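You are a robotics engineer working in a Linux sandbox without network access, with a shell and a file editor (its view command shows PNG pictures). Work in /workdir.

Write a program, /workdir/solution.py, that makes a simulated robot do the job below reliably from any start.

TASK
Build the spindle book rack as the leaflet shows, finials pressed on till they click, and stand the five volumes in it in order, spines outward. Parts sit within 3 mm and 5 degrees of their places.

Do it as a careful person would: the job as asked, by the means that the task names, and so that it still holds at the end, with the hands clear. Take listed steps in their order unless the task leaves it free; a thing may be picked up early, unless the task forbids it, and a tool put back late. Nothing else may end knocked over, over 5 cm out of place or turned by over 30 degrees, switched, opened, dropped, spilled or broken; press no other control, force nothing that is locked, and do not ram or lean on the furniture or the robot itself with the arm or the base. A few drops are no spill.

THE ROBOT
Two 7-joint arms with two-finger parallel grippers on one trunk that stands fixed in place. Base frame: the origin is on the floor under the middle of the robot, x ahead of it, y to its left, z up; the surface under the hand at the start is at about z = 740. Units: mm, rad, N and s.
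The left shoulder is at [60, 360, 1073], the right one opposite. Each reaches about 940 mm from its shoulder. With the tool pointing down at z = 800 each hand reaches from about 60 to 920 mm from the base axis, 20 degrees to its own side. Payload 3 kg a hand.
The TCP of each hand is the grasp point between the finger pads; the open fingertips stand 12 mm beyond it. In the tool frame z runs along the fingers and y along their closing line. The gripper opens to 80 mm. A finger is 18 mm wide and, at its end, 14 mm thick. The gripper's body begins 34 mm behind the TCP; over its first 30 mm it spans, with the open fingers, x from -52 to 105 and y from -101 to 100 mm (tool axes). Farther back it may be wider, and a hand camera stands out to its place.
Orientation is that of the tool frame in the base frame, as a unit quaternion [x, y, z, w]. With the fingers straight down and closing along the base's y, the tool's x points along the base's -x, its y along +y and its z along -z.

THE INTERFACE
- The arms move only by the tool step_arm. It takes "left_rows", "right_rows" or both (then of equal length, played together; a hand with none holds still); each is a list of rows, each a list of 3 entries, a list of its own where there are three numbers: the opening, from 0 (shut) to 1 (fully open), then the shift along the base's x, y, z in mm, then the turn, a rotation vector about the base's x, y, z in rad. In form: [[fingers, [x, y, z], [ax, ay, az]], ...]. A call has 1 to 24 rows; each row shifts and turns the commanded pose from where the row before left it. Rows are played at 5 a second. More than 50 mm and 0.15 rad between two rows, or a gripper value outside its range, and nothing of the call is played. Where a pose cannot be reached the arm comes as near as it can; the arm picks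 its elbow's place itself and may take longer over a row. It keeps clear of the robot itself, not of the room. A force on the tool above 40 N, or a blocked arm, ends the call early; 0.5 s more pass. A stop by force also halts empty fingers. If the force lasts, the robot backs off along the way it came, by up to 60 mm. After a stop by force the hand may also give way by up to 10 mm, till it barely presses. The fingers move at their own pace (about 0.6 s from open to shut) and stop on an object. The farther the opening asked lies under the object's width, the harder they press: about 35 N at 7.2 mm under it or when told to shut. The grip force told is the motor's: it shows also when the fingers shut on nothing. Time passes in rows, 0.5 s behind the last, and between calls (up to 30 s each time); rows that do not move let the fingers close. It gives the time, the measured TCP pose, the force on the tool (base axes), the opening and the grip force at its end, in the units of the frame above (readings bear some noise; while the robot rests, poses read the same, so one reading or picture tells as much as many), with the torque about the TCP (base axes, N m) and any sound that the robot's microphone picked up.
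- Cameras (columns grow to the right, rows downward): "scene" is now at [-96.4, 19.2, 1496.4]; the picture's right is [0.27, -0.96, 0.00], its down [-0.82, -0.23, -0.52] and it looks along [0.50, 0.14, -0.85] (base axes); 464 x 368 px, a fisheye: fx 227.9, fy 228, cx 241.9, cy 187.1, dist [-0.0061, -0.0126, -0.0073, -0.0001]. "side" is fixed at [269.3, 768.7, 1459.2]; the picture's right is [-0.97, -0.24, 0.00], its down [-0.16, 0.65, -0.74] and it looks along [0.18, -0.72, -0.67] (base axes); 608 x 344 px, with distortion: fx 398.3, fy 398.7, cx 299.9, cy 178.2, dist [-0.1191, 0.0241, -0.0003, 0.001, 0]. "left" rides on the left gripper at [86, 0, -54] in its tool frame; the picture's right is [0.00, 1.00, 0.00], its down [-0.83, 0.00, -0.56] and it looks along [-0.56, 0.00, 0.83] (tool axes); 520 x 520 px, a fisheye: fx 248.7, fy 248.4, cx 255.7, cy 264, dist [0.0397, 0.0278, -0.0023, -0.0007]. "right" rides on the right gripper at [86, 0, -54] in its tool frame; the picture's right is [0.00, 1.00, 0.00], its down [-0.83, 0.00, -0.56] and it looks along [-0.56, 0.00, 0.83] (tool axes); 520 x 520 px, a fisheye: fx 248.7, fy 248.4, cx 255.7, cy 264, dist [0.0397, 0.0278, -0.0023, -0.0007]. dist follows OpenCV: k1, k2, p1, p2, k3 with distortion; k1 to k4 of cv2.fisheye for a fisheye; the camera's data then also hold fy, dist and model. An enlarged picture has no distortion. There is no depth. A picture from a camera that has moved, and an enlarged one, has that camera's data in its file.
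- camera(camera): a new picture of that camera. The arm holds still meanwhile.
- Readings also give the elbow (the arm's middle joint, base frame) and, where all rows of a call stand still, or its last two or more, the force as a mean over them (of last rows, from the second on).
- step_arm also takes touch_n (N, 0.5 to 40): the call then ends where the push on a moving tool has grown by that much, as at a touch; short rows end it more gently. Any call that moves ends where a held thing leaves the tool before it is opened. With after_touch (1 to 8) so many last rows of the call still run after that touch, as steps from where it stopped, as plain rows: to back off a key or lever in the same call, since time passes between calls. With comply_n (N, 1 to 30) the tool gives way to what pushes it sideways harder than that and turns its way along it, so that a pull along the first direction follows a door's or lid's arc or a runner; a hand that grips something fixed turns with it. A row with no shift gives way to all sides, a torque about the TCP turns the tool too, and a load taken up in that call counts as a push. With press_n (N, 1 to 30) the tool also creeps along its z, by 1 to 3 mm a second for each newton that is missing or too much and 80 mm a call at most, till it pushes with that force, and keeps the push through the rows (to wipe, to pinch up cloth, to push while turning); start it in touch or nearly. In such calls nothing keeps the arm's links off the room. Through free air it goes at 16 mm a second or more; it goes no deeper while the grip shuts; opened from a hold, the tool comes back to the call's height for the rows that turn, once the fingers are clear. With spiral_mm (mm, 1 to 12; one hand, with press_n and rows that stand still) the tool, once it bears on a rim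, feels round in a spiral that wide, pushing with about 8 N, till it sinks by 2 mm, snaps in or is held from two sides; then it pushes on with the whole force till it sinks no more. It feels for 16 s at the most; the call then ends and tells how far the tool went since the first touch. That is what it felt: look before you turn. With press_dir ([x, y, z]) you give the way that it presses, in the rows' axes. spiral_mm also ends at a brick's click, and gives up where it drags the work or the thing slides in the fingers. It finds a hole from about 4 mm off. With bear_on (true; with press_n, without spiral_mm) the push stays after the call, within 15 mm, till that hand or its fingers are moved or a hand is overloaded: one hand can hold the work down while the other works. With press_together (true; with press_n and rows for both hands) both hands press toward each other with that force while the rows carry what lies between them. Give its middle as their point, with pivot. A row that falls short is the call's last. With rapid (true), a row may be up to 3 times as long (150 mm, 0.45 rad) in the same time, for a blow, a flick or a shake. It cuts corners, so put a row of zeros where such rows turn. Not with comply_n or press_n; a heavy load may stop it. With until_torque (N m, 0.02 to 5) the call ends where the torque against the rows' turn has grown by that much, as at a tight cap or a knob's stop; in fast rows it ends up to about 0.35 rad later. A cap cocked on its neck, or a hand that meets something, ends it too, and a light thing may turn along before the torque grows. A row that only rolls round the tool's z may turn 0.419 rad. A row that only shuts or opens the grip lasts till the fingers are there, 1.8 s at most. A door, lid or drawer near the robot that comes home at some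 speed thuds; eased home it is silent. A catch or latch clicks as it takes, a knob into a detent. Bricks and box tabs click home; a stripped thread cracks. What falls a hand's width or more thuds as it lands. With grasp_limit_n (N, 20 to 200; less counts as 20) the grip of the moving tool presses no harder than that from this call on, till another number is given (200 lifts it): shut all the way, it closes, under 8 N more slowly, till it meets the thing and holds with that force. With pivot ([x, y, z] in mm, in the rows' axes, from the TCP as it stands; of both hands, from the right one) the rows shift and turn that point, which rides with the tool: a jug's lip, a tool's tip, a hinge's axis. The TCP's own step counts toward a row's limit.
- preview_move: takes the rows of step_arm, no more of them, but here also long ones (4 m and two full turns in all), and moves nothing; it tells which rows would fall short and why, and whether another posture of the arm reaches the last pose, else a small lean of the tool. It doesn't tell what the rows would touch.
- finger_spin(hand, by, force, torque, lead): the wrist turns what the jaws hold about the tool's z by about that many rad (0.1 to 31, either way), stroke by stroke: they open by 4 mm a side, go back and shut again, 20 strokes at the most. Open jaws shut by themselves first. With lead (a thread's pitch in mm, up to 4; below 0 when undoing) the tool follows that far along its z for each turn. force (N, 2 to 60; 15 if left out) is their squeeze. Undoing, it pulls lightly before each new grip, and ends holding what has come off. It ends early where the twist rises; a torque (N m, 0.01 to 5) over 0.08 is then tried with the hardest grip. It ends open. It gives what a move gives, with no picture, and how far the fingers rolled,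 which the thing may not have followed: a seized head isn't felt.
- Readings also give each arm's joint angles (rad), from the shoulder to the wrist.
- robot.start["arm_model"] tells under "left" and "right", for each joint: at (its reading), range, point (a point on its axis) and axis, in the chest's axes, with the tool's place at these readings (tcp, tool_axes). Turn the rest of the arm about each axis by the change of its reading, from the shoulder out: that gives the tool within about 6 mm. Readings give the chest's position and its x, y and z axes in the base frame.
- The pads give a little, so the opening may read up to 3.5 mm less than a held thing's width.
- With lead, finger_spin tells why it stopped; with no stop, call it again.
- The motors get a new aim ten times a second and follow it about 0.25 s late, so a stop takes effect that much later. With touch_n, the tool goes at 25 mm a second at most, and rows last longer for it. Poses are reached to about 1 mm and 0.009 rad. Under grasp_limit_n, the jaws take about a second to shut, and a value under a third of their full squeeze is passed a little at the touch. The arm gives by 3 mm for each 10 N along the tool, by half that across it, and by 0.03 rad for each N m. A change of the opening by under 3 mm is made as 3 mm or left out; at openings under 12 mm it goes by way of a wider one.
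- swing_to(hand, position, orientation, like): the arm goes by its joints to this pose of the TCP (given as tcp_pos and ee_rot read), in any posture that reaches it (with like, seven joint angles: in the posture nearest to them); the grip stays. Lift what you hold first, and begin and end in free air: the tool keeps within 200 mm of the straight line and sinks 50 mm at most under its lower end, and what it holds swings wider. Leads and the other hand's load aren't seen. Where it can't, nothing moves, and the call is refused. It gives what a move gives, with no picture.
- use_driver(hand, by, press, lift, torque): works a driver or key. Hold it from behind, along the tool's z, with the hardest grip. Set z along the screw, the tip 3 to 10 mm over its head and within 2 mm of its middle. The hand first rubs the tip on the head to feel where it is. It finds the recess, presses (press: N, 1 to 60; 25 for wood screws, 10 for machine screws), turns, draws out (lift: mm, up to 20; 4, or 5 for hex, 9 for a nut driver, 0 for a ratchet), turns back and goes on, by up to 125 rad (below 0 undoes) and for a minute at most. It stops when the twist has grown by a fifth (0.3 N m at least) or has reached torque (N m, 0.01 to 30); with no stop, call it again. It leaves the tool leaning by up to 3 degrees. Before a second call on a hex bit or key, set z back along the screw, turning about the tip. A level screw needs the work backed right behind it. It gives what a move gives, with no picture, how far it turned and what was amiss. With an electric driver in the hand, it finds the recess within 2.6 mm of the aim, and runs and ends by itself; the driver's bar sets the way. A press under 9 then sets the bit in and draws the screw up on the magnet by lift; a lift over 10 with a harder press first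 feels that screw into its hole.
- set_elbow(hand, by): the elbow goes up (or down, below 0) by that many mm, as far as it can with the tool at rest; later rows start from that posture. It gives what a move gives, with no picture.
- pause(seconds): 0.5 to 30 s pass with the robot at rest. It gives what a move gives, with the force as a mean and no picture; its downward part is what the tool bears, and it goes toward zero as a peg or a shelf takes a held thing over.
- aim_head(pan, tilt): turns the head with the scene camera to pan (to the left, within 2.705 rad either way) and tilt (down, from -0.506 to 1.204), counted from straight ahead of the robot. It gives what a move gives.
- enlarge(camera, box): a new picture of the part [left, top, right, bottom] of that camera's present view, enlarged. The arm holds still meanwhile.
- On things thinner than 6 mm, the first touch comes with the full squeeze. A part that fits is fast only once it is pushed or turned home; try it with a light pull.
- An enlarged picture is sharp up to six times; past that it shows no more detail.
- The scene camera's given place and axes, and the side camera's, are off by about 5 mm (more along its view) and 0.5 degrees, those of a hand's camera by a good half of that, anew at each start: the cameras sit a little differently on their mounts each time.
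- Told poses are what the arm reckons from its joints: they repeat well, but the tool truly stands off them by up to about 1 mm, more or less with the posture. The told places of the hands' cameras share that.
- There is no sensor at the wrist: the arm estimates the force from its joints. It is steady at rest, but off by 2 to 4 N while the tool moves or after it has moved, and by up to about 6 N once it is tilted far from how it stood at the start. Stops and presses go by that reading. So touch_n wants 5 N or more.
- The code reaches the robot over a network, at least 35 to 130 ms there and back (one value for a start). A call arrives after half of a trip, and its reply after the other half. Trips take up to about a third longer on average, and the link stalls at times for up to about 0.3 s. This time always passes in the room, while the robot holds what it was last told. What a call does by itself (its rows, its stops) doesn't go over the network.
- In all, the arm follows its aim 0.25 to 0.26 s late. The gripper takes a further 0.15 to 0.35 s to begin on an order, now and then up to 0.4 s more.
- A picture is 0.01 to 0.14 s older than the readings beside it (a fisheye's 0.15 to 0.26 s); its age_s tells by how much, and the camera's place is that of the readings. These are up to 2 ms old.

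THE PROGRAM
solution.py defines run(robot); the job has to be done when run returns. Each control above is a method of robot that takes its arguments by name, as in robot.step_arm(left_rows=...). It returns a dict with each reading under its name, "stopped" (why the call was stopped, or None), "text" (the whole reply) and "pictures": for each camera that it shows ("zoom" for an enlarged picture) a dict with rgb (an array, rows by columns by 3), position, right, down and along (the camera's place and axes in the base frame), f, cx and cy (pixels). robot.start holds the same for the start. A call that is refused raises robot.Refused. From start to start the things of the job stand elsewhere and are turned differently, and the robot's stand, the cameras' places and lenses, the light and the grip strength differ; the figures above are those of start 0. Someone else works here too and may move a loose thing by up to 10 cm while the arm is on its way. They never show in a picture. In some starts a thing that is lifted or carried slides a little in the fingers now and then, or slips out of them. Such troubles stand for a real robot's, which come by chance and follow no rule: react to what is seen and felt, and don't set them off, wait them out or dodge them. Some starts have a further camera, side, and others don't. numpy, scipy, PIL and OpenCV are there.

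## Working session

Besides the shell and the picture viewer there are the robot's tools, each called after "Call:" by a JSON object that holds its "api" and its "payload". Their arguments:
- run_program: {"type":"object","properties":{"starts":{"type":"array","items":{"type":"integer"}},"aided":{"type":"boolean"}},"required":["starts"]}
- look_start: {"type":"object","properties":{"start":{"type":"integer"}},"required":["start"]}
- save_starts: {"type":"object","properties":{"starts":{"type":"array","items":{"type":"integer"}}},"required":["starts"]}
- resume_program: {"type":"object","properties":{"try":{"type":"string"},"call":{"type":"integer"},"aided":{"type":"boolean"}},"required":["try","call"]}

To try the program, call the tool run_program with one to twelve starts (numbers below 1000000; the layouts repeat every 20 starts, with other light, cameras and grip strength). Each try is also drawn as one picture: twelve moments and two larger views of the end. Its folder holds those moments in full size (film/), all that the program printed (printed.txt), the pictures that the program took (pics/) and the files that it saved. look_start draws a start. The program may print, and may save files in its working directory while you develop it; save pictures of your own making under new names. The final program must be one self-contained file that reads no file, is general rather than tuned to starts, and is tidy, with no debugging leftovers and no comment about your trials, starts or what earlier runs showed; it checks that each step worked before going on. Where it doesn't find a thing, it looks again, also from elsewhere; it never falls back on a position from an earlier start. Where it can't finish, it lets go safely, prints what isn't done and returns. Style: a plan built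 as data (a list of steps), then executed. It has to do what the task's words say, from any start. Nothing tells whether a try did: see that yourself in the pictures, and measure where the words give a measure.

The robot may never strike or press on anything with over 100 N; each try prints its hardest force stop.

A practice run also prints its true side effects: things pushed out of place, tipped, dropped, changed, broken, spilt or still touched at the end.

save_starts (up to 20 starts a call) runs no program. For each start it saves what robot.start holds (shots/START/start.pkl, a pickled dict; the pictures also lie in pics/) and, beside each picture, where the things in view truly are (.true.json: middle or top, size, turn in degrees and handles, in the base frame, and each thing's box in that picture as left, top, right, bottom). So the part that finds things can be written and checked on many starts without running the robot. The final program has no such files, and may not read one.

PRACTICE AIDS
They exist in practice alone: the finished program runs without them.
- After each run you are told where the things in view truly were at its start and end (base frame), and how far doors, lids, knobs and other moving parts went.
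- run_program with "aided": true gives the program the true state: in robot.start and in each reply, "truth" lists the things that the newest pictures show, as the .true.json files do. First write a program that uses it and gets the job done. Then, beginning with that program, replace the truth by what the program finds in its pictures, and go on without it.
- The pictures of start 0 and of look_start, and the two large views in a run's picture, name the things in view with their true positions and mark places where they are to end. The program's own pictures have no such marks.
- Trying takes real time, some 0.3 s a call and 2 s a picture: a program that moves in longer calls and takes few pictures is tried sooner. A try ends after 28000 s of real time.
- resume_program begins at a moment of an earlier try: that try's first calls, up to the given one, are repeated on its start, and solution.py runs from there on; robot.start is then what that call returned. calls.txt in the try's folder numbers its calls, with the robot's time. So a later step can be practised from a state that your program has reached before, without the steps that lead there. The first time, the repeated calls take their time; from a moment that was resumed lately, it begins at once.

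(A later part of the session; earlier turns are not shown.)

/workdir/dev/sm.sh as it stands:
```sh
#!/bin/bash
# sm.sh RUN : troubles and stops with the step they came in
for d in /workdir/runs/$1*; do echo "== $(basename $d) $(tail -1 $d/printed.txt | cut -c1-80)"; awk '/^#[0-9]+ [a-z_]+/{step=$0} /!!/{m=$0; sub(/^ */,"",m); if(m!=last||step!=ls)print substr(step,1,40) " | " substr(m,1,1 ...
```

Call:
{"api": "run_program", "payload": {"starts": [112,113,114,115,116,117,118,119], "aided": true}}

```text
start 112: the program ran to its end; ended at 1452 s after 1001 calls; force stops 1, the hardest at 40 N; side effects: none; picture: runs/040_start112/film.png
truly, at the start (base frame, mm): rack base middle [655.0, 65.0, 757.0], turned -81.0 degrees; spindle middle [745.0, -110.0, 796.0], turned 0.0 degrees; spindle middle [745.0, -160.0, 796.0], turned 0.0 degrees; spindle middle [745.0, -210.0, 796.0], turned 0.0 degrees; spindle middle [745.0, -260.0, 796.0], turned 0.0 degrees; long rail middle [535.0, 70.0, 747.0], turned -90.0 degrees; short rail middle [462.0, 146.0, 747.0], turned -12.0 degrees; short rail middle [457.0, -17.0, 747.0], turned 145.0 degrees; divider middle [601.0, -158.0, 784.0], turned -72.0 degrees; divider middle [616.0, -204.0, 784.0], turned -72.0 degrees; divider middle [631.0, -250.0, 784.0], turned -72.0 degrees; divider middle [646.0, -295.0, 784.0], turned -72.0 degrees; red volume middle [696.0, 397.0, 817.0], turned -88.0 degrees; blue volume middle [564.0, 293.0, 817.0], turned -88.0 degrees; yellow volume middle [698.0, 331.0, 817.0], turned -88.0 degrees; green volume middle [701.0, 265.0, 817.0], turned -88.0 degrees
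truly, at the end (base frame, mm): rack base middle [655.0, 65.0, 757.0], turned -81.0 degrees; spindle middle [615.0, -44.0, 808.0], turned 13.0 degrees; spindle middle [585.0, 158.0, 808.0], turned 24.0 degrees; spindle middle [725.0, -27.0, 808.0], turned 9.0 degrees; spindle middle [695.0, 174.0, 808.0], turned 39.0 degrees; long rail middle [710.0, 73.0, 839.0], turned 99.0 degrees; short rail middle [671.0, -36.0, 839.0], turned -81.0 degrees; short rail middle [640.0, 166.0, 839.0], turned -81.0 degrees; divider middle [638.0, 123.0, 796.0], turned -81.0 degrees; divider middle [644.0, 84.0, 796.0], turned -81.0 degrees; divider middle [650.0, 45.0, 796.0], turned -81.0 degrees; divider middle [656.0, 5.0, 796.0], turned -81.0 degrees; red volume middle [696.0, 397.0, 817.0], turned -88.0 degrees; blue volume middle [564.0, 293.0, 817.0], turned -88.0 degrees; yellow volume middle [698.0, 331.0, 817.0], turned -88.0 degrees; green volume middle [701.0, 265.0, 817.0], turned -88.0 degrees
front right finial <run_path>.Trouble: the finial is not where it was
off: volume 1:[-243.1, 100.4, -28.0]t0 volume 2:[-200.2, -46.2, -28.0]t0 volume 3:[-256.0, 92.1, -28.0]t0 volume 4:[-229.5, 84.7, -28.0]t0 4 clicks 3 317 MB

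start 113: the program ran to its end; ended at 1282 s after 911 calls; force stops 0; side effects: none; picture: runs/040_start113/film.png
truly, at the start (base frame, mm): rack base middle [577.0, 110.0, 757.0], turned -90.0 degrees; spindle middle [637.0, -81.0, 796.0], turned -4.0 degrees; spindle middle [634.0, -131.0, 796.0], turned -4.0 degrees; spindle middle [630.0, -181.0, 796.0], turned -4.0 degrees; spindle middle [627.0, -231.0, 796.0], turned -4.0 degrees; long rail middle [308.0, 47.0, 747.0], turned -90.0 degrees; short rail middle [435.0, 163.0, 747.0], turned -7.0 degrees; short rail middle [414.0, 28.0, 747.0], turned -116.0 degrees; divider middle [524.0, -73.0, 784.0], turned -90.0 degrees; divider middle [524.0, -121.0, 784.0], turned -90.0 degrees; divider middle [524.0, -169.0, 784.0], turned -90.0 degrees; divider middle [524.0, -217.0, 784.0], turned -90.0 degrees; red volume middle [613.0, 431.0, 817.0], turned -90.0 degrees; blue volume middle [477.0, 332.0, 817.0], turned -90.0 degrees; yellow volume middle [613.0, 365.0, 817.0], turned -90.0 degrees; green volume middle [613.0, 299.0, 817.0], turned -90.0 degrees
truly, at the end (base frame, mm): rack base middle [550.0, 110.0, 757.0], turned -90.0 degrees; spindle middle [606.0, 211.0, 808.0], turned -45.0 degrees; spindle middle [494.0, 8.0, 808.0], turned 15.0 degrees; spindle middle [494.0, 211.0, 808.0], turned 31.0 degrees; spindle middle [606.0, 8.0, 808.0], turned 15.0 degrees; long rail middle [607.0, 109.0, 839.0], turned -90.0 degrees; short rail middle [551.0, 7.0, 839.0], turned -90.0 degrees; short rail middle [550.0, 212.0, 839.0], turned -90.0 degrees; divider middle [542.0, 169.0, 796.0], turned -90.0 degrees; divider middle [542.0, 50.0, 796.0], turned -90.0 degrees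; divider middle [542.0, 90.0, 796.0], turned -90.0 degrees; divider middle [542.0, 129.0, 796.0], turned -90.0 degrees; red volume middle [541.0, 188.0, 845.0], turned -90.0 degrees; blue volume middle [543.0, 150.0, 845.0], turned -90.0 degrees; yellow volume middle [542.0, 109.0, 845.0], turned -90.0 degrees; green volume middle [543.0, 71.0, 845.0], turned -89.0 degrees
off: 0 clicks 4 321 MB

start 114: the program ran to its end; ended at 1224 s after 851 calls; force stops 0; side effects: none; picture: runs/040_start114/film.png
truly, at the start (base frame, mm): rack base middle [573.0, 81.0, 757.0], turned -96.0 degrees; spindle middle [637.0, -129.0, 796.0], turned 2.0 degrees; spindle middle [639.0, -179.0, 796.0], turned 2.0 degrees; spindle middle [640.0, -229.0, 796.0], turned 2.0 degrees; spindle middle [641.0, -279.0, 796.0], turned 2.0 degrees; long rail middle [323.0, 95.0, 747.0], turned -94.0 degrees; short rail middle [401.0, 148.0, 747.0], turned -8.0 degrees; short rail middle [384.0, -250.0, 747.0], turned 73.0 degrees; divider middle [539.0, -121.0, 784.0], turned -91.0 degrees; divider middle [538.0, -169.0, 784.0], turned -91.0 degrees; divider middle [537.0, -217.0, 784.0], turned -91.0 degrees; divider middle [536.0, -265.0, 784.0], turned -91.0 degrees; red volume middle [601.0, 401.0, 817.0], turned -90.0 degrees; blue volume middle [465.0, 302.0, 817.0], turned -90.0 degrees; yellow volume middle [601.0, 335.0, 817.0], turned -90.0 degrees; green volume middle [600.0, 269.0, 817.0], turned -90.0 degrees
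truly, at the end (base frame, mm): rack base middle [553.0, 83.0, 757.0], turned -96.0 degrees; spindle middle [619.0, 179.0, 808.0], turned -20.0 degrees; spindle middle [487.0, -13.0, 808.0], turned 25.0 degrees; spindle middle [507.0, 190.0, 808.0], turned 40.0 degrees; spindle middle [599.0, -24.0, 808.0], turned 39.0 degrees; long rail middle [609.0, 78.0, 839.0], turned -96.0 degrees; short rail middle [543.0, -18.0, 839.0], turned -96.0 degrees; short rail middle [564.0, 184.0, 839.0], turned -96.0 degrees; divider middle [539.0, 25.0, 796.0], turned -96.0 degrees; divider middle [543.0, 64.0, 796.0], turned -96.0 degrees; divider middle [546.0, 104.0, 796.0], turned -95.0 degrees; divider middle [551.0, 143.0, 796.0], turned -96.0 degrees; red volume middle [551.0, 162.0, 845.0], turned -96.0 degrees; blue volume middle [549.0, 123.0, 845.0], turned -95.0 degrees; yellow volume middle [544.0, 83.0, 845.0], turned -96.0 degrees; green volume middle [543.0, 44.0, 845.0], turned -95.0 degrees
off: volume 1:[0.0, -2.2, 0.0]t0 volume 4:[0.6, 2.1, 0.0]t0 2 clicks 4 311 MB

start 115: the program ran to its end; ended at 671 s after 413 calls; force stops 0; side effects: none; picture: runs/040_start115/film.png
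truly, at the start (base frame, mm): rack base middle [710.0, 170.0, 757.0], turned -90.0 degrees; spindle middle [798.0, 4.0, 796.0], turned -2.0 degrees; spindle middle [796.0, -46.0, 796.0], turned -2.0 degrees; spindle middle [794.0, -96.0, 796.0], turned -2.0 degrees; spindle middle [792.0, -146.0, 796.0], turned -2.0 degrees; long rail middle [811.0, 188.0, 747.0], turned 90.0 degrees; short rail middle [523.0, 296.0, 747.0], turned 13.0 degrees; short rail middle [640.0, -266.0, 747.0], turned -155.0 degrees; divider middle [694.0, 7.0, 784.0], turned -89.0 degrees; divider middle [694.0, -41.0, 784.0], turned -89.0 degrees; divider middle [695.0, -89.0, 784.0], turned -89.0 degrees; divider middle [695.0, -137.0, 784.0], turned -89.0 degrees; red volume middle [763.0, 481.0, 817.0], turned -90.0 degrees; blue volume middle [627.0, 382.0, 817.0], turned -90.0 degrees; yellow volume middle [763.0, 415.0, 817.0], turned -90.0 degrees; green volume middle [763.0, 349.0, 817.0], turned -90.0 degrees
truly, at the end (base frame, mm): rack base middle [608.0, 169.0, 757.0], turned -90.0 degrees; spindle middle [798.0, 4.0, 796.0], turned -2.0 degrees; spindle middle [796.0, -46.0, 796.0], turned -2.0 degrees; spindle middle [794.0, -96.0, 796.0], turned -2.0 degrees; spindle middle [792.0, -146.0, 796.0], turned -2.0 degrees; long rail middle [766.0, 188.0, 749.0], turned 89.0 degrees; short rail middle [530.0, -219.0, 747.0], turned -150.0 degrees; short rail middle [640.0, -266.0, 747.0], turned -155.0 degrees; divider middle [694.0, 7.0, 784.0], turned -89.0 degrees; divider middle [694.0, -41.0, 784.0], turned -89.0 degrees; divider middle [695.0, -89.0, 784.0], turned -89.0 degrees; divider middle [695.0, -137.0, 784.0], turned -89.0 degrees; red volume middle [763.0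, 481.0, 817.0], turned -90.0 degrees; blue volume middle [627.0, 382.0, 817.0], turned -90.0 degrees; yellow volume middle [763.0, 415.0, 817.0], turned -90.0 degrees; green volume middle [763.0, 349.0, 817.0], turned -90.0 degrees
room <run_path>.Trouble: the long rail is not where it was
off: divider 1:[220.8, 94.0, -12.0]t0 divider 2:[181.6, 94.0, -12.0]t0 divider 3:[142.4, 94.0, -12.0]t0 divider 4:[103.2, 94.0, -12.0]t0 15 clicks 0 309 MB

start 116: the program ran to its end; ended at 1369 s after 941 calls; force stops 0; side effects: none; picture: runs/040_start116/film.png
truly, at the start (base frame, mm): rack base middle [716.0, -31.0, 757.0], turned -89.0 degrees; spindle middle [798.0, -228.0, 796.0], turned -1.0 degrees; spindle middle [798.0, -278.0, 796.0], turned -1.0 degrees; spindle middle [797.0, -328.0, 796.0], turned -1.0 degrees; spindle middle [796.0, -378.0, 796.0], turned -1.0 degrees; long rail middle [586.0, -26.0, 747.0], turned -101.0 degrees; short rail middle [531.0, 197.0, 747.0], turned 167.0 degrees; short rail middle [533.0, -225.0, 747.0], turned -114.0 degrees; divider middle [691.0, -200.0, 784.0], turned -93.0 degrees; divider middle [689.0, -248.0, 784.0], turned -93.0 degrees; divider middle [686.0, -296.0, 784.0], turned -93.0 degrees; divider middle [684.0, -344.0, 784.0], turned -93.0 degrees; red volume middle [763.0, 281.0, 817.0], turned -90.0 degrees; blue volume middle [627.0, 182.0, 817.0], turned -90.0 degrees; yellow volume middle [763.0, 215.0, 817.0], turned -90.0 degrees; green volume middle [763.0, 149.0, 817.0], turned -90.0 degrees
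truly, at the end (base frame, mm): rack base middle [696.0, -32.0, 757.0], turned -89.0 degrees; spindle middle [641.0, -135.0, 808.0], turned 15.0 degrees; spindle middle [638.0, 69.0, 808.0], turned 46.0 degrees; spindle middle [753.0, -132.0, 808.0], turned 15.0 degrees; spindle middle [750.0, 71.0, 808.0], turned 46.0 degrees; long rail middle [752.0, -31.0, 839.0], turned -89.0 degrees; short rail middle [698.0, -133.0, 839.0], turned -89.0 degrees; short rail middle [695.0, 70.0, 839.0], turned -89.0 degrees; divider middle [689.0, -91.0, 796.0], turned -89.0 degrees; divider middle [688.0, -51.0, 796.0], turned -89.0 degrees; divider middle [688.0, -12.0, 796.0], turned -89.0 degrees; divider middle [687.0, 27.0, 796.0], turned -89.0 degrees; red volume middle [763.0, 281.0, 817.0], turned -90.0 degrees; blue volume middle [627.0, 182.0, 817.0], turned -90.0 degrees; yellow volume middle [763.0, 215.0, 817.0], turned -90.0 degrees; green volume middle [763.0, 149.0, 817.0], turned -90.0 degrees
front right finial <run_path>.Trouble: the finial is not where it was
off: volume 1:[-233.4, 80.5, -28.0]t0 volume 2:[-176.0, -57.3, -28.0]t0 volume 3:[-245.8, 79.3, -28.0]t0 volume 4:[-219.0, 78.1, -28.0]t0 4 clicks 3 316 MB

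start 117: the program ran to its end; ended at 1325 s after 901 calls; force stops 0; side effects: none; picture: runs/040_start117/film.png
truly, at the start (base frame, mm): rack base middle [679.0, 63.0, 757.0], turned -90.0 degrees; spindle middle [711.0, -122.0, 796.0], turned -3.0 degrees; spindle middle [708.0, -172.0, 796.0], turned -3.0 degrees; spindle middle [706.0, -222.0, 796.0], turned -3.0 degrees; spindle middle [703.0, -272.0, 796.0], turned -3.0 degrees; long rail middle [539.0, 77.0, 747.0], turned -84.0 degrees; short rail middle [433.0, 140.0, 747.0], turned 8.0 degrees; short rail middle [460.0, -79.0, 747.0], turned 153.0 degrees; divider middle [573.0, -114.0, 784.0], turned -79.0 degrees; divider middle [582.0, -161.0, 784.0], turned -79.0 degrees; divider middle [591.0, -209.0, 784.0], turned -79.0 degrees; divider middle [600.0, -256.0, 784.0], turned -79.0 degrees; red volume middle [713.0, 381.0, 817.0], turned -90.0 degrees; blue volume middle [577.0, 282.0, 817.0], turned -90.0 degrees; yellow volume middle [713.0, 315.0, 817.0], turned -90.0 degrees; green volume middle [713.0, 249.0, 817.0], turned -90.0 degrees
truly, at the end (base frame, mm): rack base middle [638.0, 64.0, 757.0], turned -90.0 degrees; spindle middle [694.0, 166.0, 808.0], turned 75.0 degrees; spindle middle [583.0, -38.0, 808.0], turned 15.0 degrees; spindle middle [582.0, 166.0, 808.0], turned 30.0 degrees; spindle middle [695.0, -38.0, 808.0], turned 15.0 degrees; long rail middle [695.0, 64.0, 839.0], turned -90.0 degrees; short rail middle [639.0, -38.0, 839.0], turned -90.0 degrees; short rail middle [639.0, 166.0, 839.0], turned -90.0 degrees; divider middle [630.0, 5.0, 796.0], turned -90.0 degrees; divider middle [630.0, 44.0, 796.0], turned -90.0 degrees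; divider middle [631.0, 84.0, 796.0], turned -90.0 degrees; divider middle [630.0, 123.0, 796.0], turned -90.0 degrees; red volume middle [628.0, 142.0, 845.0], turned -90.0 degrees; blue volume middle [631.0, 104.0, 845.0], turned -90.0 degrees; yellow volume middle [630.0, 63.0, 845.0], turned -90.0 degrees; green volume middle [631.0, 24.0, 845.0], turned -90.0 degrees
off: 0 clicks 4 322 MB

start 118: the program ran to its end; ended at 1671 s after 1234 calls; force stops 0; side effects: none; picture: runs/040_start118/film.png
truly, at the start (base frame, mm): rack base middle [658.0, 18.0, 757.0], turned -93.0 degrees; spindle middle [745.0, -160.0, 796.0], turned 0.0 degrees; spindle middle [745.0, -210.0, 796.0], turned 0.0 degrees; spindle middle [745.0, -260.0, 796.0], turned 0.0 degrees; spindle middle [745.0, -310.0, 796.0], turned 0.0 degrees; long rail middle [531.0, -61.0, 747.0], turned -95.0 degrees; short rail middle [435.0, 174.0, 747.0], turned -164.0 degrees; short rail middle [475.0, -75.0, 747.0], turned -11.0 degrees; divider middle [649.0, -168.0, 784.0], turned -93.0 degrees; divider middle [647.0, -215.0, 784.0], turned -93.0 degrees; divider middle [644.0, -263.0, 784.0], turned -93.0 degrees; divider middle [642.0, -311.0, 784.0], turned -93.0 degrees; red volume middle [713.0, 331.0, 817.0], turned -90.0 degrees; blue volume middle [577.0, 232.0, 817.0], turned -90.0 degrees; yellow volume middle [713.0, 265.0, 817.0], turned -90.0 degrees; green volume middle [713.0, 199.0, 817.0], turned -90.0 degrees
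truly, at the end (base frame, mm): rack base middle [645.0, 19.0, 757.0], turned -93.0 degrees; spindle middle [584.0, -80.0, 808.0], turned 12.0 degrees; spindle middle [595.0, 123.0, 808.0], turned 42.0 degrees; spindle middle [696.0, -86.0, 808.0], turned 11.0 degrees; spindle middle [706.0, 117.0, 808.0], turned 57.0 degrees; long rail middle [701.0, 16.0, 839.0], turned -93.0 degrees; short rail middle [640.0, -83.0, 839.0], turned -93.0 degrees; short rail middle [651.0, 120.0, 839.0], turned -93.0 degrees; divider middle [634.0, -40.0, 796.0], turned -93.0 degrees; divider middle [636.0, -1.0, 796.0], turned -93.0 degrees; divider middle [638.0, 39.0, 796.0], turned -93.0 degrees; divider middle [640.0, 78.0, 796.0], turned -93.0 degrees; red volume middle [640.0, 99.0, 845.0], turned -93.0 degrees; blue volume middle [639.0, 57.0, 845.0], turned -93.0 degrees; yellow volume middle [637.0, 17.0, 845.0], turned -93.0 degrees; green volume middle [636.0, -20.0, 845.0], turned -93.0 degrees
off: volume 3:[2.4, 0.1, 0.0]t0 1 clicks 4 310 MB

start 119: the program ran to its end; ended at 1386 s after 902 calls; force stops 0; side effects: none; picture: runs/040_start119/film.png
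truly, at the start (base frame, mm): rack base middle [507.0, 35.0, 757.0], turned -91.0 degrees; spindle middle [595.0, -160.0, 796.0], turned 0.0 degrees; spindle middle [595.0, -210.0, 796.0], turned 0.0 degrees; spindle middle [595.0, -260.0, 796.0], turned 0.0 degrees; spindle middle [595.0, -310.0, 796.0], turned 0.0 degrees; long rail middle [391.0, 30.0, 747.0], turned -87.0 degrees; short rail middle [342.0, 86.0, 747.0], turned -6.0 degrees; short rail middle [302.0, -255.0, 747.0], turned -149.0 degrees; divider middle [454.0, -146.0, 784.0], turned -74.0 degrees; divider middle [467.0, -193.0, 784.0], turned -74.0 degrees; divider middle [480.0, -239.0, 784.0], turned -74.0 degrees; divider middle [493.0, -285.0, 784.0], turned -74.0 degrees; red volume middle [563.0, 331.0, 817.0], turned -90.0 degrees; blue volume middle [427.0, 232.0, 817.0], turned -90.0 degrees; yellow volume middle [563.0, 265.0, 817.0], turned -90.0 degrees; green volume middle [563.0, 199.0, 817.0], turned -90.0 degrees
truly, at the end (base frame, mm): rack base middle [495.0, 35.0, 757.0], turned -91.0 degrees; spindle middle [439.0, -66.0, 808.0], turned 30.0 degrees; spindle middle [441.0, 138.0, 808.0], turned 45.0 degrees; spindle middle [550.0, -68.0, 808.0], turned 14.0 degrees; spindle middle [553.0, 136.0, 808.0], turned 89.0 degrees; long rail middle [551.0, 34.0, 839.0], turned -91.0 degrees; short rail middle [495.0, -67.0, 839.0], turned -91.0 degrees; short rail middle [497.0, 137.0, 839.0], turned -91.0 degrees; divider middle [488.0, 55.0, 796.0], turned -91.0 degrees; divider middle [487.0, 16.0, 796.0], turned -91.0 degrees; divider middle [488.0, 95.0, 796.0], turned 90.0 degrees; divider middle [487.0, -24.0, 796.0], turned -91.0 degrees; red volume middle [489.0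, 114.0, 845.0], turned -91.0 degrees; blue volume middle [488.0, 76.0, 845.0], turned -90.0 degrees; yellow volume middle [488.0, 34.0, 845.0], turned -91.0 degrees; green volume middle [488.0, -5.0, 845.0], turned -90.0 degrees
off: 0 clicks 4 324 MB
```

```bash
cd /workdir && ls && ls dev dev/src && wc -l dev/src/*.py && dev/sm.sh 040
```

```text
__pycache__
dev
pics
runs
shots
solution.py
start0
tmp
dev:
build.sh
d.py
dbg.py
dry.py
dry2.sh
ed.py
k.py
lg.sh
m.py
r.py
res.py
resume.py
sm.sh
src
sv.py
t_collect.py
t_go.py
t_main.py
t_survey.py
t_x.py
tb.py
u.py
w.py
x0.py
x1.py

dev/src:
10_geometry.py
20_shapes.py
25_parts.py
30_view.py
32_fit.py
34_scan.py
40_arm.py
45_hand.py
50_world.py
52_survey.py
55_plan.py
60_job.py
70_run.py
  163 dev/src/10_geometry.py
  139 dev/src/20_shapes.py
  174 dev/src/25_parts.py
   56 dev/src/30_view.py
  118 dev/src/32_fit.py
   57 dev/src/34_scan.py
  106 dev/src/40_arm.py
  138 dev/src/45_hand.py
   77 dev/src/50_world.py
  157 dev/src/52_survey.py
  255 dev/src/55_plan.py
  479 dev/src/60_job.py
   23 dev/src/70_run.py
 1942 total
== 040_start112 off: volume 1:[-243.1, 100.4, -28.0]t0 volume 2:[-200.2, -46.2, -28.0]t0 volume 
#332 install back rail | !! the right hand was stopped on its way
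#391 install back rail | !! the right hand was stopped on its way
#453 install back rail | !! the long rail is not where it was
#726 install front right finial | !! the finial is not where it was
#791 install front right finial | !! the finial is not where it was
#854 install front right finial | !! the finial is not where it was
#917 install front right finial | !! the finial is not where it was
#984 install front right finial | !! the finial is not where it was
== 040_start113 off: 0 clicks 4 321 MB
#590 install front left finial | !! the left hand finds no free way
== 040_start114 off: volume 1:[0.0, -2.2, 0.0]t0 volume 4:[0.6, 2.1, 0.0]t0 2 clicks 4 311 MB
== 040_start115 off: divider 1:[220.8, 94.0, -12.0]t0 divider 2:[181.6, 94.0, -12.0]t0 divider 3
#82 make_room | !! the long rail is not where it was
#217 make_room | !! the long rail is not where it was
#281 make_room | !! the long rail is not where it was
#344 make_room | !! the long rail is not where it was
#406 make_room | !! the long rail is not where it was
== 040_start116 off: volume 1:[-233.4, 80.5, -28.0]t0 volume 2:[-176.0, -57.3, -28.0]t0 volume 3
#556 install front left finial | !! the right hand was stopped on its way
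#663 install front right finial | !! the finial is not where it was
#726 install front right finial | !! the finial is not where it was
#792 install front right finial | !! the finial is not where it was
#856 install front right finial | !! the finial is not where it was
#919 install front right finial | !! the finial is not where it was
== 040_start117 off: 0 clicks 4 322 MB
#398 install back rail | !! the back rail does not sit right
#552 install back left finial | !! the finial lies otherwise than it did
#675 install front right finial | !! the finial lies otherwise than it did
== 040_start118 off: volume 3:[2.4, 0.1, 0.0]t0 1 clicks 4 310 MB
#345 install back rail | !! the long rail is not where it was
#639 install front left finial | !! the finial is not where it was
#833 install volume 2 | !! the blue volume did not come along
#901 install volume 2 | !! the blue volume did not come along
#1043 install volume 4 | !! the green volume did not come along
#1110 install volume 4 | !! the green volume did not come along
== 040_start119 off: 0 clicks 4 324 MB
#785 install volume 3 | !! the right arm does not reach that far
```

```bash
cd /workdir && cat dev/src/10_geometry.py dev/src/20_shapes.py dev/src/25_parts.py
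```

```text
import contextlib
import copy
import itertools
from dataclasses import dataclass

import cv2
import numpy as np
from scipy import fft
from scipy.spatial import KDTree
from scipy.spatial.transform import Rotation

# ---------------------------------------------------------------- geometry
# Poses are 4 x 4 matrices in the base frame, lengths are mm, named angles are degrees.

X, Y, Z = np.eye(3)


def frame(position=(0, 0, 0), rotation=np.eye(3)):
    pose = np.eye(4)
    pose[:3, :3], pose[:3, 3] = rotation, position
    return pose


def shift(x=0.0, y=0.0, z=0.0):
    return frame((x, y, z))


def spin(rotvec):
    return Rotation.from_rotvec(rotvec).as_matrix()


def rotvec(rotation):
    return Rotation.from_matrix(rotation).as_rotvec()


def turn(axis, degrees):
    return frame(rotation=spin(axis * np.radians(degrees)))


def flat(x, y, z, yaw=0.0):
    return shift(x, y, z) @ turn(Z, yaw)


def nudge(six):
    """The small motion with these three shifts (mm) and three turns (rad)."""
    return frame(six[:3], spin(six[3:]))


def inverse(pose):
    return frame(-pose[:3, :3].T @ pose[:3, 3], pose[:3, :3].T)


def apply(pose, points):
    return np.asarray(points, float) @ pose[:3, :3].T + pose[:3, 3]


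def where(pose):
    return pose[:3, 3].copy()


def heading(pose):
    return np.degrees(np.arctan2(pose[1, 0], pose[0, 0]))


def wrap(degrees, period=360.0):
    return (degrees + period / 2) % period - period / 2


def length(vectors):
    return np.linalg.norm(vectors, axis=-1)


def unit(vectors):
    return vectors / np.maximum(length(vectors), 1e-9)[..., None]


def distance(a, b):
    return float(length(where(a) - where(b)))


def angle(a, b):
    return float(np.degrees(length(rotvec(a[:3, :3].T @ b[:3, :3]))))


DOWN = turn(Y, 180)


def pointing(position, yaw=0.0, tilt=0.0):
    """A tool pose with the fingers down; a tilt over 0 raises the camera, one under 0 lowers it."""
    return shift(*position) @ turn(Z, yaw) @ turn(Y, tilt) @ DOWN


class Boxes:
    """A set of solid boxes."""

    def __init__(self, poses=(), halves=()):
        self.poses = np.reshape(poses, (-1, 4, 4))
        self.halves = np.reshape(halves, (-1, 3))

    @classmethod
    def spanning(cls, *spans):
        """Each span is (x0, x1, y0, y1, z0, z1)."""
        spans = np.reshape(np.array(spans, float), (-1, 3, 2))
        return cls([frame(s.mean(1)) for s in spans], np.abs(np.diff(spans))[..., 0] / 2)

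    def at(self, pose):
        return Boxes(pose @ self.poses, self.halves)

    def grown(self, by):
        return Boxes(self.poses, self.halves + by)

    def __add__(self, other):
        return Boxes(np.concatenate([self.poses, other.poses]), np.concatenate([self.halves, other.halves]))

    def __getitem__(self, some):
        return Boxes(self.poses[some], self.halves[some])

    def corners(self):
        signs = np.array(list(itertools.product((-1, 1), repeat=3)))
        return ((signs * self.halves[:, None]) @ self.poses[:, :3, :3].swapaxes(1, 2)
                + self.poses[:, None, :3, 3]).reshape(-1, 3)

    def middle(self):
        return (self.corners().min(0) + self.corners().max(0)) / 2

    def lowest(self, poses):
        """For each pose of this set, the height of its lowest corner."""
        return (poses[..., 2, :3] @ self.corners().T).min(-1) + poses[..., 2, 3]

    def local(self, points):
        return np.einsum("...bi,bij->...bj", points[..., None, :] - self.poses[:, :3, 3], self.poses[:, :3, :3])

    def distances(self, points):
        """From each point to each box."""
        return length(np.maximum(np.abs(self.local(points)) - self.halves, 0))

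    def hide(self, points, eye):
        """Which of the points lie behind a box, seen from eye."""
        start = self.local(eye)
        ray = self.local(points) - start
        ray[np.abs(ray) < 1e-9] = 1e-9
        a, b = (-self.halves - start) / ray, (self.halves - start) / ray
        enter, leave = np.minimum(a, b).max(-1), np.maximum(a, b).min(-1)
        return ((enter < leave) & (enter < 1) & (leave > 0)).any(-1)

    def gaps(self, poses, others, cap=40.0):
        """For each pose of this set, its least gap to the others (under 0: they overlap)."""
        poses = np.reshape(poses, (-1, 4, 4))
        least = np.full(len(poses), cap)
        mine = poses[:, None] @ self.poses
        rough = others.distances(mine[..., :3, 3]) - length(self.halves)[:, None]
        k, i, j = np.nonzero(rough < cap)
        a, b = mine[k, i, :3, :3].swapaxes(1, 2), others.poses[j, :3, :3].swapaxes(1, 2)
        crossed = np.cross(a[:, :, None], b[:, None]).reshape(-1, 9, 3)
        axes = np.concatenate([a, b, unit(crossed) * (length(crossed) > 1e-3)[..., None]], 1)
        apart = np.abs(np.einsum("nai,ni->na", axes, mine[k, i, :3, 3] - others.poses[j, :3, 3]))
        for box_axes, halves in ((a, self.halves[i]), (b, others.halves[j])):
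            apart -= np.einsum("nab,nb->na", np.abs(axes @ box_axes.swapaxes(1, 2)), halves)
        apart[length(axes) < 0.5] = -np.inf
        np.minimum.at(least, k, apart.max(1, initial=-np.inf))
        return least


# ---------------------------------------------------------------- shapes
# An edge is six vectors: a point, the way along it, the way out, the normals of the two faces that meet there,
# and how the colour inside is expected to differ from that outside (brightness, redness, yellowness).

DARK, BRIGHT, EITHER = (-1, 0, 0), (1, 0, 0), (0, 0, 0)
MAHOGANY, BEECH, BRASS, SLATE = (0.1, 2, 0), (0.3, 1.5, 2), (0, 0.2, 0.6), (-0.5, -1, -1.5)


def edge(point, along, out, first, second, contrast):
    return np.array([point, along, out, first, second, contrast], float)


def moved(edges, pose):
    edges = np.array(edges, float).reshape(-1, 6, 3)
    edges[:, :5] = edges[:, :5] @ pose[:3, :3].T
    edges[:, 0] += where(pose)
    return edges


def oblong(half_x, half_y, x=0.0, y=0.0):
    return np.array([(1, 1), (-1, 1), (-1, -1), (1, -1)]) * (half_x, half_y) + (x, y)


def circle(radius, x=0.0, y=0.0, sides=16):
    angles = np.arange(sides) * 2 * np.pi / sides
    return np.c_[np.cos(angles), np.sin(angles)] * radius / np.cos(np.pi / sides) + (x, y)


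def stations(start, end, step):
    count = max(1, round(float(length(end - start)) / step))
    return start + np.outer(np.arange(count) + 0.5, end - start) / count


def sides(corners, z, step):
    """Points round a level, counter-clockwise outline, each with the way along and the way out."""
    corners = np.c_[corners, np.full(len(corners), z)]
    for start, end in zip(corners, np.roll(corners, -1, 0)):
        along = unit(end - start)
        for point in stations(start, end, step):
            yield point, along, np.cross(along, Z)


def patch(corners, z, contrast, step=7.0):
    """The edges of a patch on a face that looks up."""
    return [edge(point, along, out, Z, Z, contrast) for point, along, out in sides(corners, z, step)]


def prism(corners, low, high, contrast, step=7.0, fewest=3):
    edges = [edge(point, along, out + cap, cap, out, contrast)
             for z, cap in ((low, -Z), (high, Z)) for point, along, out in sides(corners, z, step)]
    outs = [out for _, _, out in sides(corners, 0, np.inf)]
    for corner, before, after in zip(corners, np.roll(outs, 1, 0), outs):
        edges += [edge(point, Z, before + after, before, after, contrast)
                  for point in stations(np.r_[corner, low], np.r_[corner, high], min(step, (high - low) / fewest))]
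    return edges


def rims(profile, contrast):
    """The sharp rings of a turned body; its profile is a list of (height, radius) from the foot up."""
    profile = np.array([(profile[0][0], 0), *profile, (profile[-1][0], 0)], float)
    slopes = unit(np.diff(profile, axis=0))
    edges = []
    for (z, radius), below, above in zip(profile[1:-1], slopes, slopes[1:]):
        if below @ above < 0.8 and below[0] * above[1] < below[1] * above[0] and radius > 2:
            for point, along, out in sides(circle(radius), z, np.inf):
                first, second = below[0] * out - below[1] * Z, above[0] * out - above[1] * Z
                edges.append(edge(point, along, first + second, first, second, contrast))
    return edges


def contour(profile, contrast, eye):
    """The outline of a turned body as it is seen from eye."""
    heights, radii = np.transpose(profile)
    z = np.arange(heights[0] + 0.3, heights[-1] - 0.1, 0.1)
    radius = np.interp(z, heights, radii)
    slope = np.gradient(radius, z)
    cosine = (radius + slope * (eye[2] - z)) / max(np.hypot(*eye[:2]), 1e-6)
    z, radius, slope, cosine = (values[np.abs(cosine) < 0.995, None] for values in (z, radius, slope, cosine))
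    toward = unit(eye * (1, 1, 0))
    edges = []
    for side in (-1, 1):
        radial = cosine * toward + side * np.sqrt(1 - cosine ** 2) * np.cross(Z, toward)
        points, outs = radius * radial + z * Z, radial - slope * Z
        walked = np.cumsum(length(np.cross(np.diff(points, axis=0, prepend=points[:1]), unit(eye))))
        some = np.unique(walked // min(2.5, np.ptp(heights) / 10), return_index=True)[1]
        points, outs = points[some], outs[some]
        edges.append(np.stack([points, unit(np.cross(outs, eye - points)), outs, eye - points, points - eye,
                               np.tile(contrast, (len(some), 1))], 1))
    return np.concatenate(edges)


class Shape:
    """What a thing looks like and the room it takes, in its own frame."""

    def __init__(self, boxes, edges=(), turned=(), cores=None):
        self.boxes = boxes
        self.cores = boxes.grown(-2.5) if cores is None else cores
        self.edges = moved(edges, np.eye(4))
        self.turned = list(turned)

    @classmethod
    def lathed(cls, boxes, *pieces):
        """Each piece is a profile and its contrast."""
        heights, radii = np.concatenate([profile for profile, _ in pieces]).T
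        levels = np.linspace(heights[0], heights[-1], 6)
        spans = [(-r, r, -r, r, z0, z1) for z0, z1 in zip(levels, levels[1:])
                 for r in [0.65 * np.interp(np.linspace(z0, z1), heights, radii).min()]]
        return cls(boxes, [e for piece in pieces for e in rims(*piece)], [(np.eye(4), *piece) for piece in pieces],
                   Boxes.spanning(*spans).grown(-0.2))

    def at(self, pose):
        return Shape(self.boxes.at(pose), moved(self.edges, pose),
                     [(pose @ axis, *piece) for axis, *piece in self.turned], self.cores.at(pose))

    def __add__(self, other):
        return Shape(self.boxes + other.boxes, np.concatenate([self.edges, other.edges]),
                     self.turned + other.turned, self.cores + other.cores)

    @staticmethod
    def joined(shapes):
        """Several shapes as one, without the edges where they touch."""
        whole = Shape(Boxes())
        for shape in shapes:
            others = sum((other.boxes for other in shapes if other is not shape), Boxes())
            free = others.distances(shape.edges[:, 0]).min(1, initial=9) > 1.2
            whole += Shape(shape.boxes, shape.edges[free], shape.turned, shape.cores)
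        return whole

    def outline(self, eye):
        """The edges that show from eye. Creases, where the thing lies on both sides, have no known contrast."""
        edges = np.concatenate([self.edges] + [moved(contour(*piece, apply(inverse(axis), eye)), axis)
                                               for axis, *piece in self.turned])
        facing = np.einsum("nfi,ni->nf", unit(edges[:, 3:5]), unit(eye - edges[:, 0])) > 0.03
        crease = facing.all(1) & (edges[:, 3] != edges[:, 4]).any(1)
        edges[crease, 5] = EITHER
        edges = edges[facing.any(1) & ~(crease & ((edges[:, 3] * edges[:, 4]).sum(1) > 0.8))]
        return edges[~self.cores.hide(edges[:, 0], eye)]


# ---------------------------------------------------------------- the parts
# A part's frame has its origin in the middle of its foot, z up, and x across the way it is gripped (along it for a
# rail). The base's x runs to the right and its y to the back, seen from its label.

TABLE = 740.0
POSTS = [(-101.5, 56), (101.5, 56), (-101.5, -56), (101.5, -56)]
SLOTS = [(u, -8) for u in (-58.8, -19.6, 19.6, 58.8)]
COVERS = {"red": (0, 1, -0.1), "blue": (0, -0.6, -0.8), "yellow": (0, 0.3, 0.95), "green": (0, -0.9, 0.4),
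          "purple": (0, 0.35, -0.95)}

BASE = Shape(
    Boxes.spanning((-124, 124, -78, 78, 0, 15), (-118.5, 118.5, -72.5, 72.5, 15, 34)),
    prism(oblong(118.5, 72.6), 15.5, 34, MAHOGANY, 9)
    + [e for post in POSTS for e in patch(circle(6.1, *post), 33.2, DARK)]
    + [e for slot in SLOTS for e in patch(oblong(6.45, 45.4, *slot), 33.2, DARK)])

SPINDLE = Shape.lathed(
    Boxes.spanning((-6, 6, -6, 6, 0, 14), (-9, 9, -9, 9, 14, 72), (-4, 4, -4, 4, 72, 96)),
    ([(0, 4.9), (1.2, 5.9), (14, 5.9)], (0.5, 0, 1)),
    ([(14, 8.7), (20, 8.9), (24.5, 6.8), (36, 8.4), (56, 6.9), (62, 8.8), (71.8, 8.8)], MAHOGANY),
    ([(71.8, 3.9), (94, 3.9), (96, 2.8)], (0.3, 0.7, 1.5)))

FINIAL = Shape.lathed(
    Boxes.spanning((-9, 9, -9, 9, 0, 13), (-10, 10, -10, 10, 13, 29.5)),
    ([(0, 9), (11.3, 9), (13.3, 7.05), (17.3, 9.3), (18.1, 9.7), (19.1, 10), (20.1, 10.1), (21.8, 10), (23, 9.7),
      (24, 9.4), (25, 8.9), (25.9, 8.3), (26.7, 7.3), (27.4, 5.9), (28.2, 3.2), (29.4, 0.1)], BRASS))
BALL = shift(z=20.1)  # where the finial is widest
ON_ITS_SIDE = shift(-14.6, 0, 9) @ turn(Y, 87)
PIN = Shape.lathed(Boxes(), ([(0.5, 3.9), (8, 3.9), (10, 2.8)], (0, 0.7, 1.5)))  # as far as it stands over the rails


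def divider_shape():
    angles = np.radians(np.linspace(0, 90, 5))
    corner = np.c_[np.cos(angles), np.sin(angles)] * 18 + (26.8, 57.8)
    outline = np.r_[[(-44.8, 0.2), (44.8, 0.2)], corner, corner[::-1] * (-1, 1)]
    shape = Shape(Boxes.spanning((-45, 45, 0, 76, -6, 6)), prism(outline, -5.9, 5.9, (0.3, 2, 0), 9, 8),
                  cores=Boxes.spanning((-43, 43, 2, 62, -4.5, 4.5), (-32, 32, 2, 74, -4.5, 4.5)))
    return shape.at(frame(rotation=np.array([Y, Z, X]).T))


def rail_shape(hole, laps):
    """A rail with a hole that far to either side. laps gives, for each halved end, the heights that it spans."""
    low, high = (side * (hole - 9 if side in laps else hole + 9.1) for side in (-1, 1))
    edges = prism(oblong((high - low) / 2, 9.1, (high + low) / 2), 0, 14, BEECH)
    spans = [(low, high, -9, 9, 0, 14)]
    for side, (foot, top) in laps.items():
        edges = [e for e in edges if side * e[0, 0] < hole - 9.1 or not foot <= e[0, 2] <= top]
        edges += [e for e in prism(oblong(9.1, 9.1, side * hole), foot, top, BEECH, 6) if side * e[0, 0] > hole - 9]
        spans.append((side * (hole - 12), side * (hole + 9), -9, 9, foot, top))
    for side in (-1, 1):
        edges += patch(circle(4.3, side * hole, 0, 12), laps.get(side, (0, 14))[1] - 0.3, DARK)
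    return Shape(Boxes.spanning(*spans), edges, cores=Boxes.spanning(*spans).grown(-1.5))


def book_shape(cover):
    """A volume. Its few edges that run across are set closer, as they alone tell how far back it stands."""
    coarse, fine = (prism(oblong(11.8, 50), 0, 142, np.multiply(cover, 1.5) + (-0.3, 0, 0), step)
                    + patch(oblong(9.95, 47.7, 0, 0.6), 139, BRIGHT, 0.7 * step) for step in (12, 2.2))
    edges = [e for e in coarse if abs(e[1, 0]) < 0.5]
    edges += [e for e in fine if abs(e[1, 0]) > 0.5 and abs(e[0, 0]) < 9.5 and e[0, 1] < 49.9 and e[0, 2] < 141]
    return Shape(Boxes.spanning((-12, 12, -50, 50, 0, 142)), edges, cores=Boxes.spanning((-10, 10, -48, 48, 2, 136)))


def holder_shape(half_x, half_y, height):
    return Shape(Boxes.spanning((-half_x, half_x, -half_y, half_y, 0, height)),
                 prism(oblong(half_x, half_y), 0, height, SLATE, 12))


def pad_shape(side):
    """The dark pad of a finger, in the tool's frame with the jaws shut."""
    edges = [edge((9, side * y, 10.2), Y, Z, X, Z, DARK) for y in np.linspace(1.5, 8.5, 5)]
    edges += [edge((9, side * 9.5, z), Z, side * Y, X, X, DARK) for z in np.linspace(-3, 9, 7)]
    edges += [edge((-9, side * y, -4.65), Y, -Z, -Z, -X, DARK) for y in np.linspace(1, 6, 4)]
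    return Shape(Boxes(), edges)


DIVIDER, BOOK = divider_shape(), book_shape((0, 0, 0))
LONG_RAIL, SHORT_RAIL = rail_shape(101.5, {-1: (0, 7), 1: (0, 7)}), rail_shape(56, {1: (7, 14)})
PADS = {side: pad_shape(side) for side in (-1, 1)}

# The leaflet's frame lies in the middle of its foot, with x to the back. It leans, it is known by its drawing of the
# rack from above, and it stands before a wall.
LEAFLET = Shape(
    Boxes.spanning((-213, 213, 0, 312, -100, 0)),
    patch(oblong(54.6, 33.7, 100.3, 51.5), 0, DARK)
    + [e for k in range(-2, 3) for e in patch(oblong(4.3, 20.3, 100.3 + 17.3 * k, 48.3), 0, BRIGHT, 10)],
).at(turn(Y, 11) @ frame(rotation=np.array([-Y, Z, -X]).T))
WALL = Shape(Boxes.spanning((0, 600, -1500, 1500, 0, 1500)),
             [edge((0, y, 0), Y, -X, Z, Z, (0, -1, -2)) for y in np.linspace(-370, -250, 25)])


@dataclass(eq=False)
class Grip:
    """A way to hold a part: the tool's pose in the part's frame, and how much worse than the best way it is."""
    pose: np.ndarray
    cost: float = 0.0


@dataclass(eq=False)
class Kind:
    """What is known of one kind of part. Heights count from its seat in the rack."""
    shape: Shape
    width: float  # between the jaws
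    period: float  # the turn about z after which it looks the same
    grips: list
    mouth: float  # the height at which it begins to enter
    releases: tuple  # heights at which it may be let go
    rest: np.ndarray = None  # its pose on the table, if it can be set down there
    other_grips: list = ()  # these only serve to move it about

    def turns(self):
        return np.array([turn(Z, yaw) for yaw in np.arange(0, 360, self.period)])


def top_grips(height, yaws, tilts, offsets=(0,), cost=0.0):
    """Grips from above; a tilted hand holds higher, as one corner of its fingers reaches lower."""
    return [Grip(pointing((offset, 0, height + abs(tilt) / 15), yaw, tilt), cost + abs(tilt) / 10 + abs(offset) / 25)
            for yaw in yaws for tilt in tilts for offset in offsets]


def ball_grips(yaws, tilts, skews=(0,)):
    """Grips on the ball of a lying finial; a hand that stands askew keeps off its collar."""
    return [Grip(inverse(ON_ITS_SIDE) @ flat(5.5, 0, 0, skew) @ pointing((abs(skew) / 9, 0, 14.5 + min(abs(tilt) / 12, 2)), yaw, tilt),
                 abs(skew) / 10 + abs(tilt - tilts[0]) / 15) for yaw in yaws for tilt in tilts for skew in skews]


TILTS = (0, -15, -30, 15)
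KINDS = {
    "divider": Kind(DIVIDER, 12, 180, top_grips(65, [90], TILTS) + top_grips(70, [90], TILTS, cost=1), 16, (1, 5), np.eye(4)),
    "spindle": Kind(SPINDLE, 8, 15, top_grips(87, [0], TILTS) + top_grips(94, [0], TILTS, cost=1), 14, (1, 4, 7)),
    "long rail": Kind(LONG_RAIL, 18, 180, top_grips(14.5, [0], (0, -15, 15), (0, -30, 30)), 24, (1, 6, 12), np.eye(4),
                      top_grips(14.5, [0], (0, -25, 25), (-55, 55, -80, 80))),
    "short rail": Kind(SHORT_RAIL, 18, 360, top_grips(14.5, [0, 180], (0, -15, 15), (0, -20, 20)), 17, (1, 6, 11),
                       np.eye(4), top_grips(14.5, [0, 180], (0, -25, 25), (-38, 38, -54, 54))),
    "finial": Kind(FINIAL, 20, 15, ball_grips([0], (48, 54, 42)), 10, (0,), ON_ITS_SIDE,
                   ball_grips([0, 180], (0, -22, 22), (0, -20, 20, -40, 40))),
    **{colour + " volume": Kind(book_shape(cover), 24, 360, top_grips(140, [90, -90], TILTS), 60, (1,), np.eye(4))
       for colour, cover in COVERS.items()},
}

# Each holder with what it holds, and where.
HOLDERS = {
    "divider": (holder_shape(94.7, 55.7, 13.5), DIVIDER, [shift(x, 0, 6) for x in (-72, -24, 24, 72)]),
    "spindle": (holder_shape(95, 21.7, 17.5), SPINDLE, [shift(x, 0, 8) for x in (-75, -25, 25, 75)]),
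    "volume": (holder_shape(87.8, 126.9, 15), BOOK,
               [shift(x, y, 6) for x, y in ((-66, 68), (0, 68), (66, 68), (-33, -68), (33, -68))]),
}


@dataclass(eq=False)
class Seat:
    """A place in the rack, in the base's frame, and the kind of part that belongs there."""
    name: str
    part: str
    pose: np.ndarray

    def holds(self, error):
        """Whether a part sits right that is seen to be off its place by this error."""
        middle = KINDS[self.part].shape.boxes.middle()
        return error is not None and length(apply(error, middle) - middle) < 2.8 and angle(error, np.eye(4)) < 4.5


CORNERS = ["back left", "back right", "front left", "front right"]
DIVIDER_SEATS = [Seat(f"divider {k + 1}", "divider", shift(*slot, 18)) for k, slot in enumerate(SLOTS)]
SPINDLE_SEATS = [Seat(f"{corner} spindle", "spindle", shift(*post, 20)) for corner, post in zip(CORNERS, POSTS)]
RAIL_SEATS = [Seat("back rail", "long rail", shift(0, 56, 92)),
              Seat("left rail", "short rail", flat(-101.5, 0, 92, 90)),
              Seat("right rail", "short rail", flat(101.5, 0, 92, 90))]
FINIAL_SEATS = [Seat(f"{corner} finial", "finial", shift(*post, 106)) for corner, post in zip(CORNERS, POSTS)]
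VOLUME_SEATS = [Seat(f"volume {k + 1}", colour + " volume", shift(39.2 * (k - 2), -7.3, 34))
                for k, colour in enumerate(COVERS)]
SEATS = DIVIDER_SEATS + SPINDLE_SEATS + RAIL_SEATS + FINIAL_SEATS + VOLUME_SEATS
```

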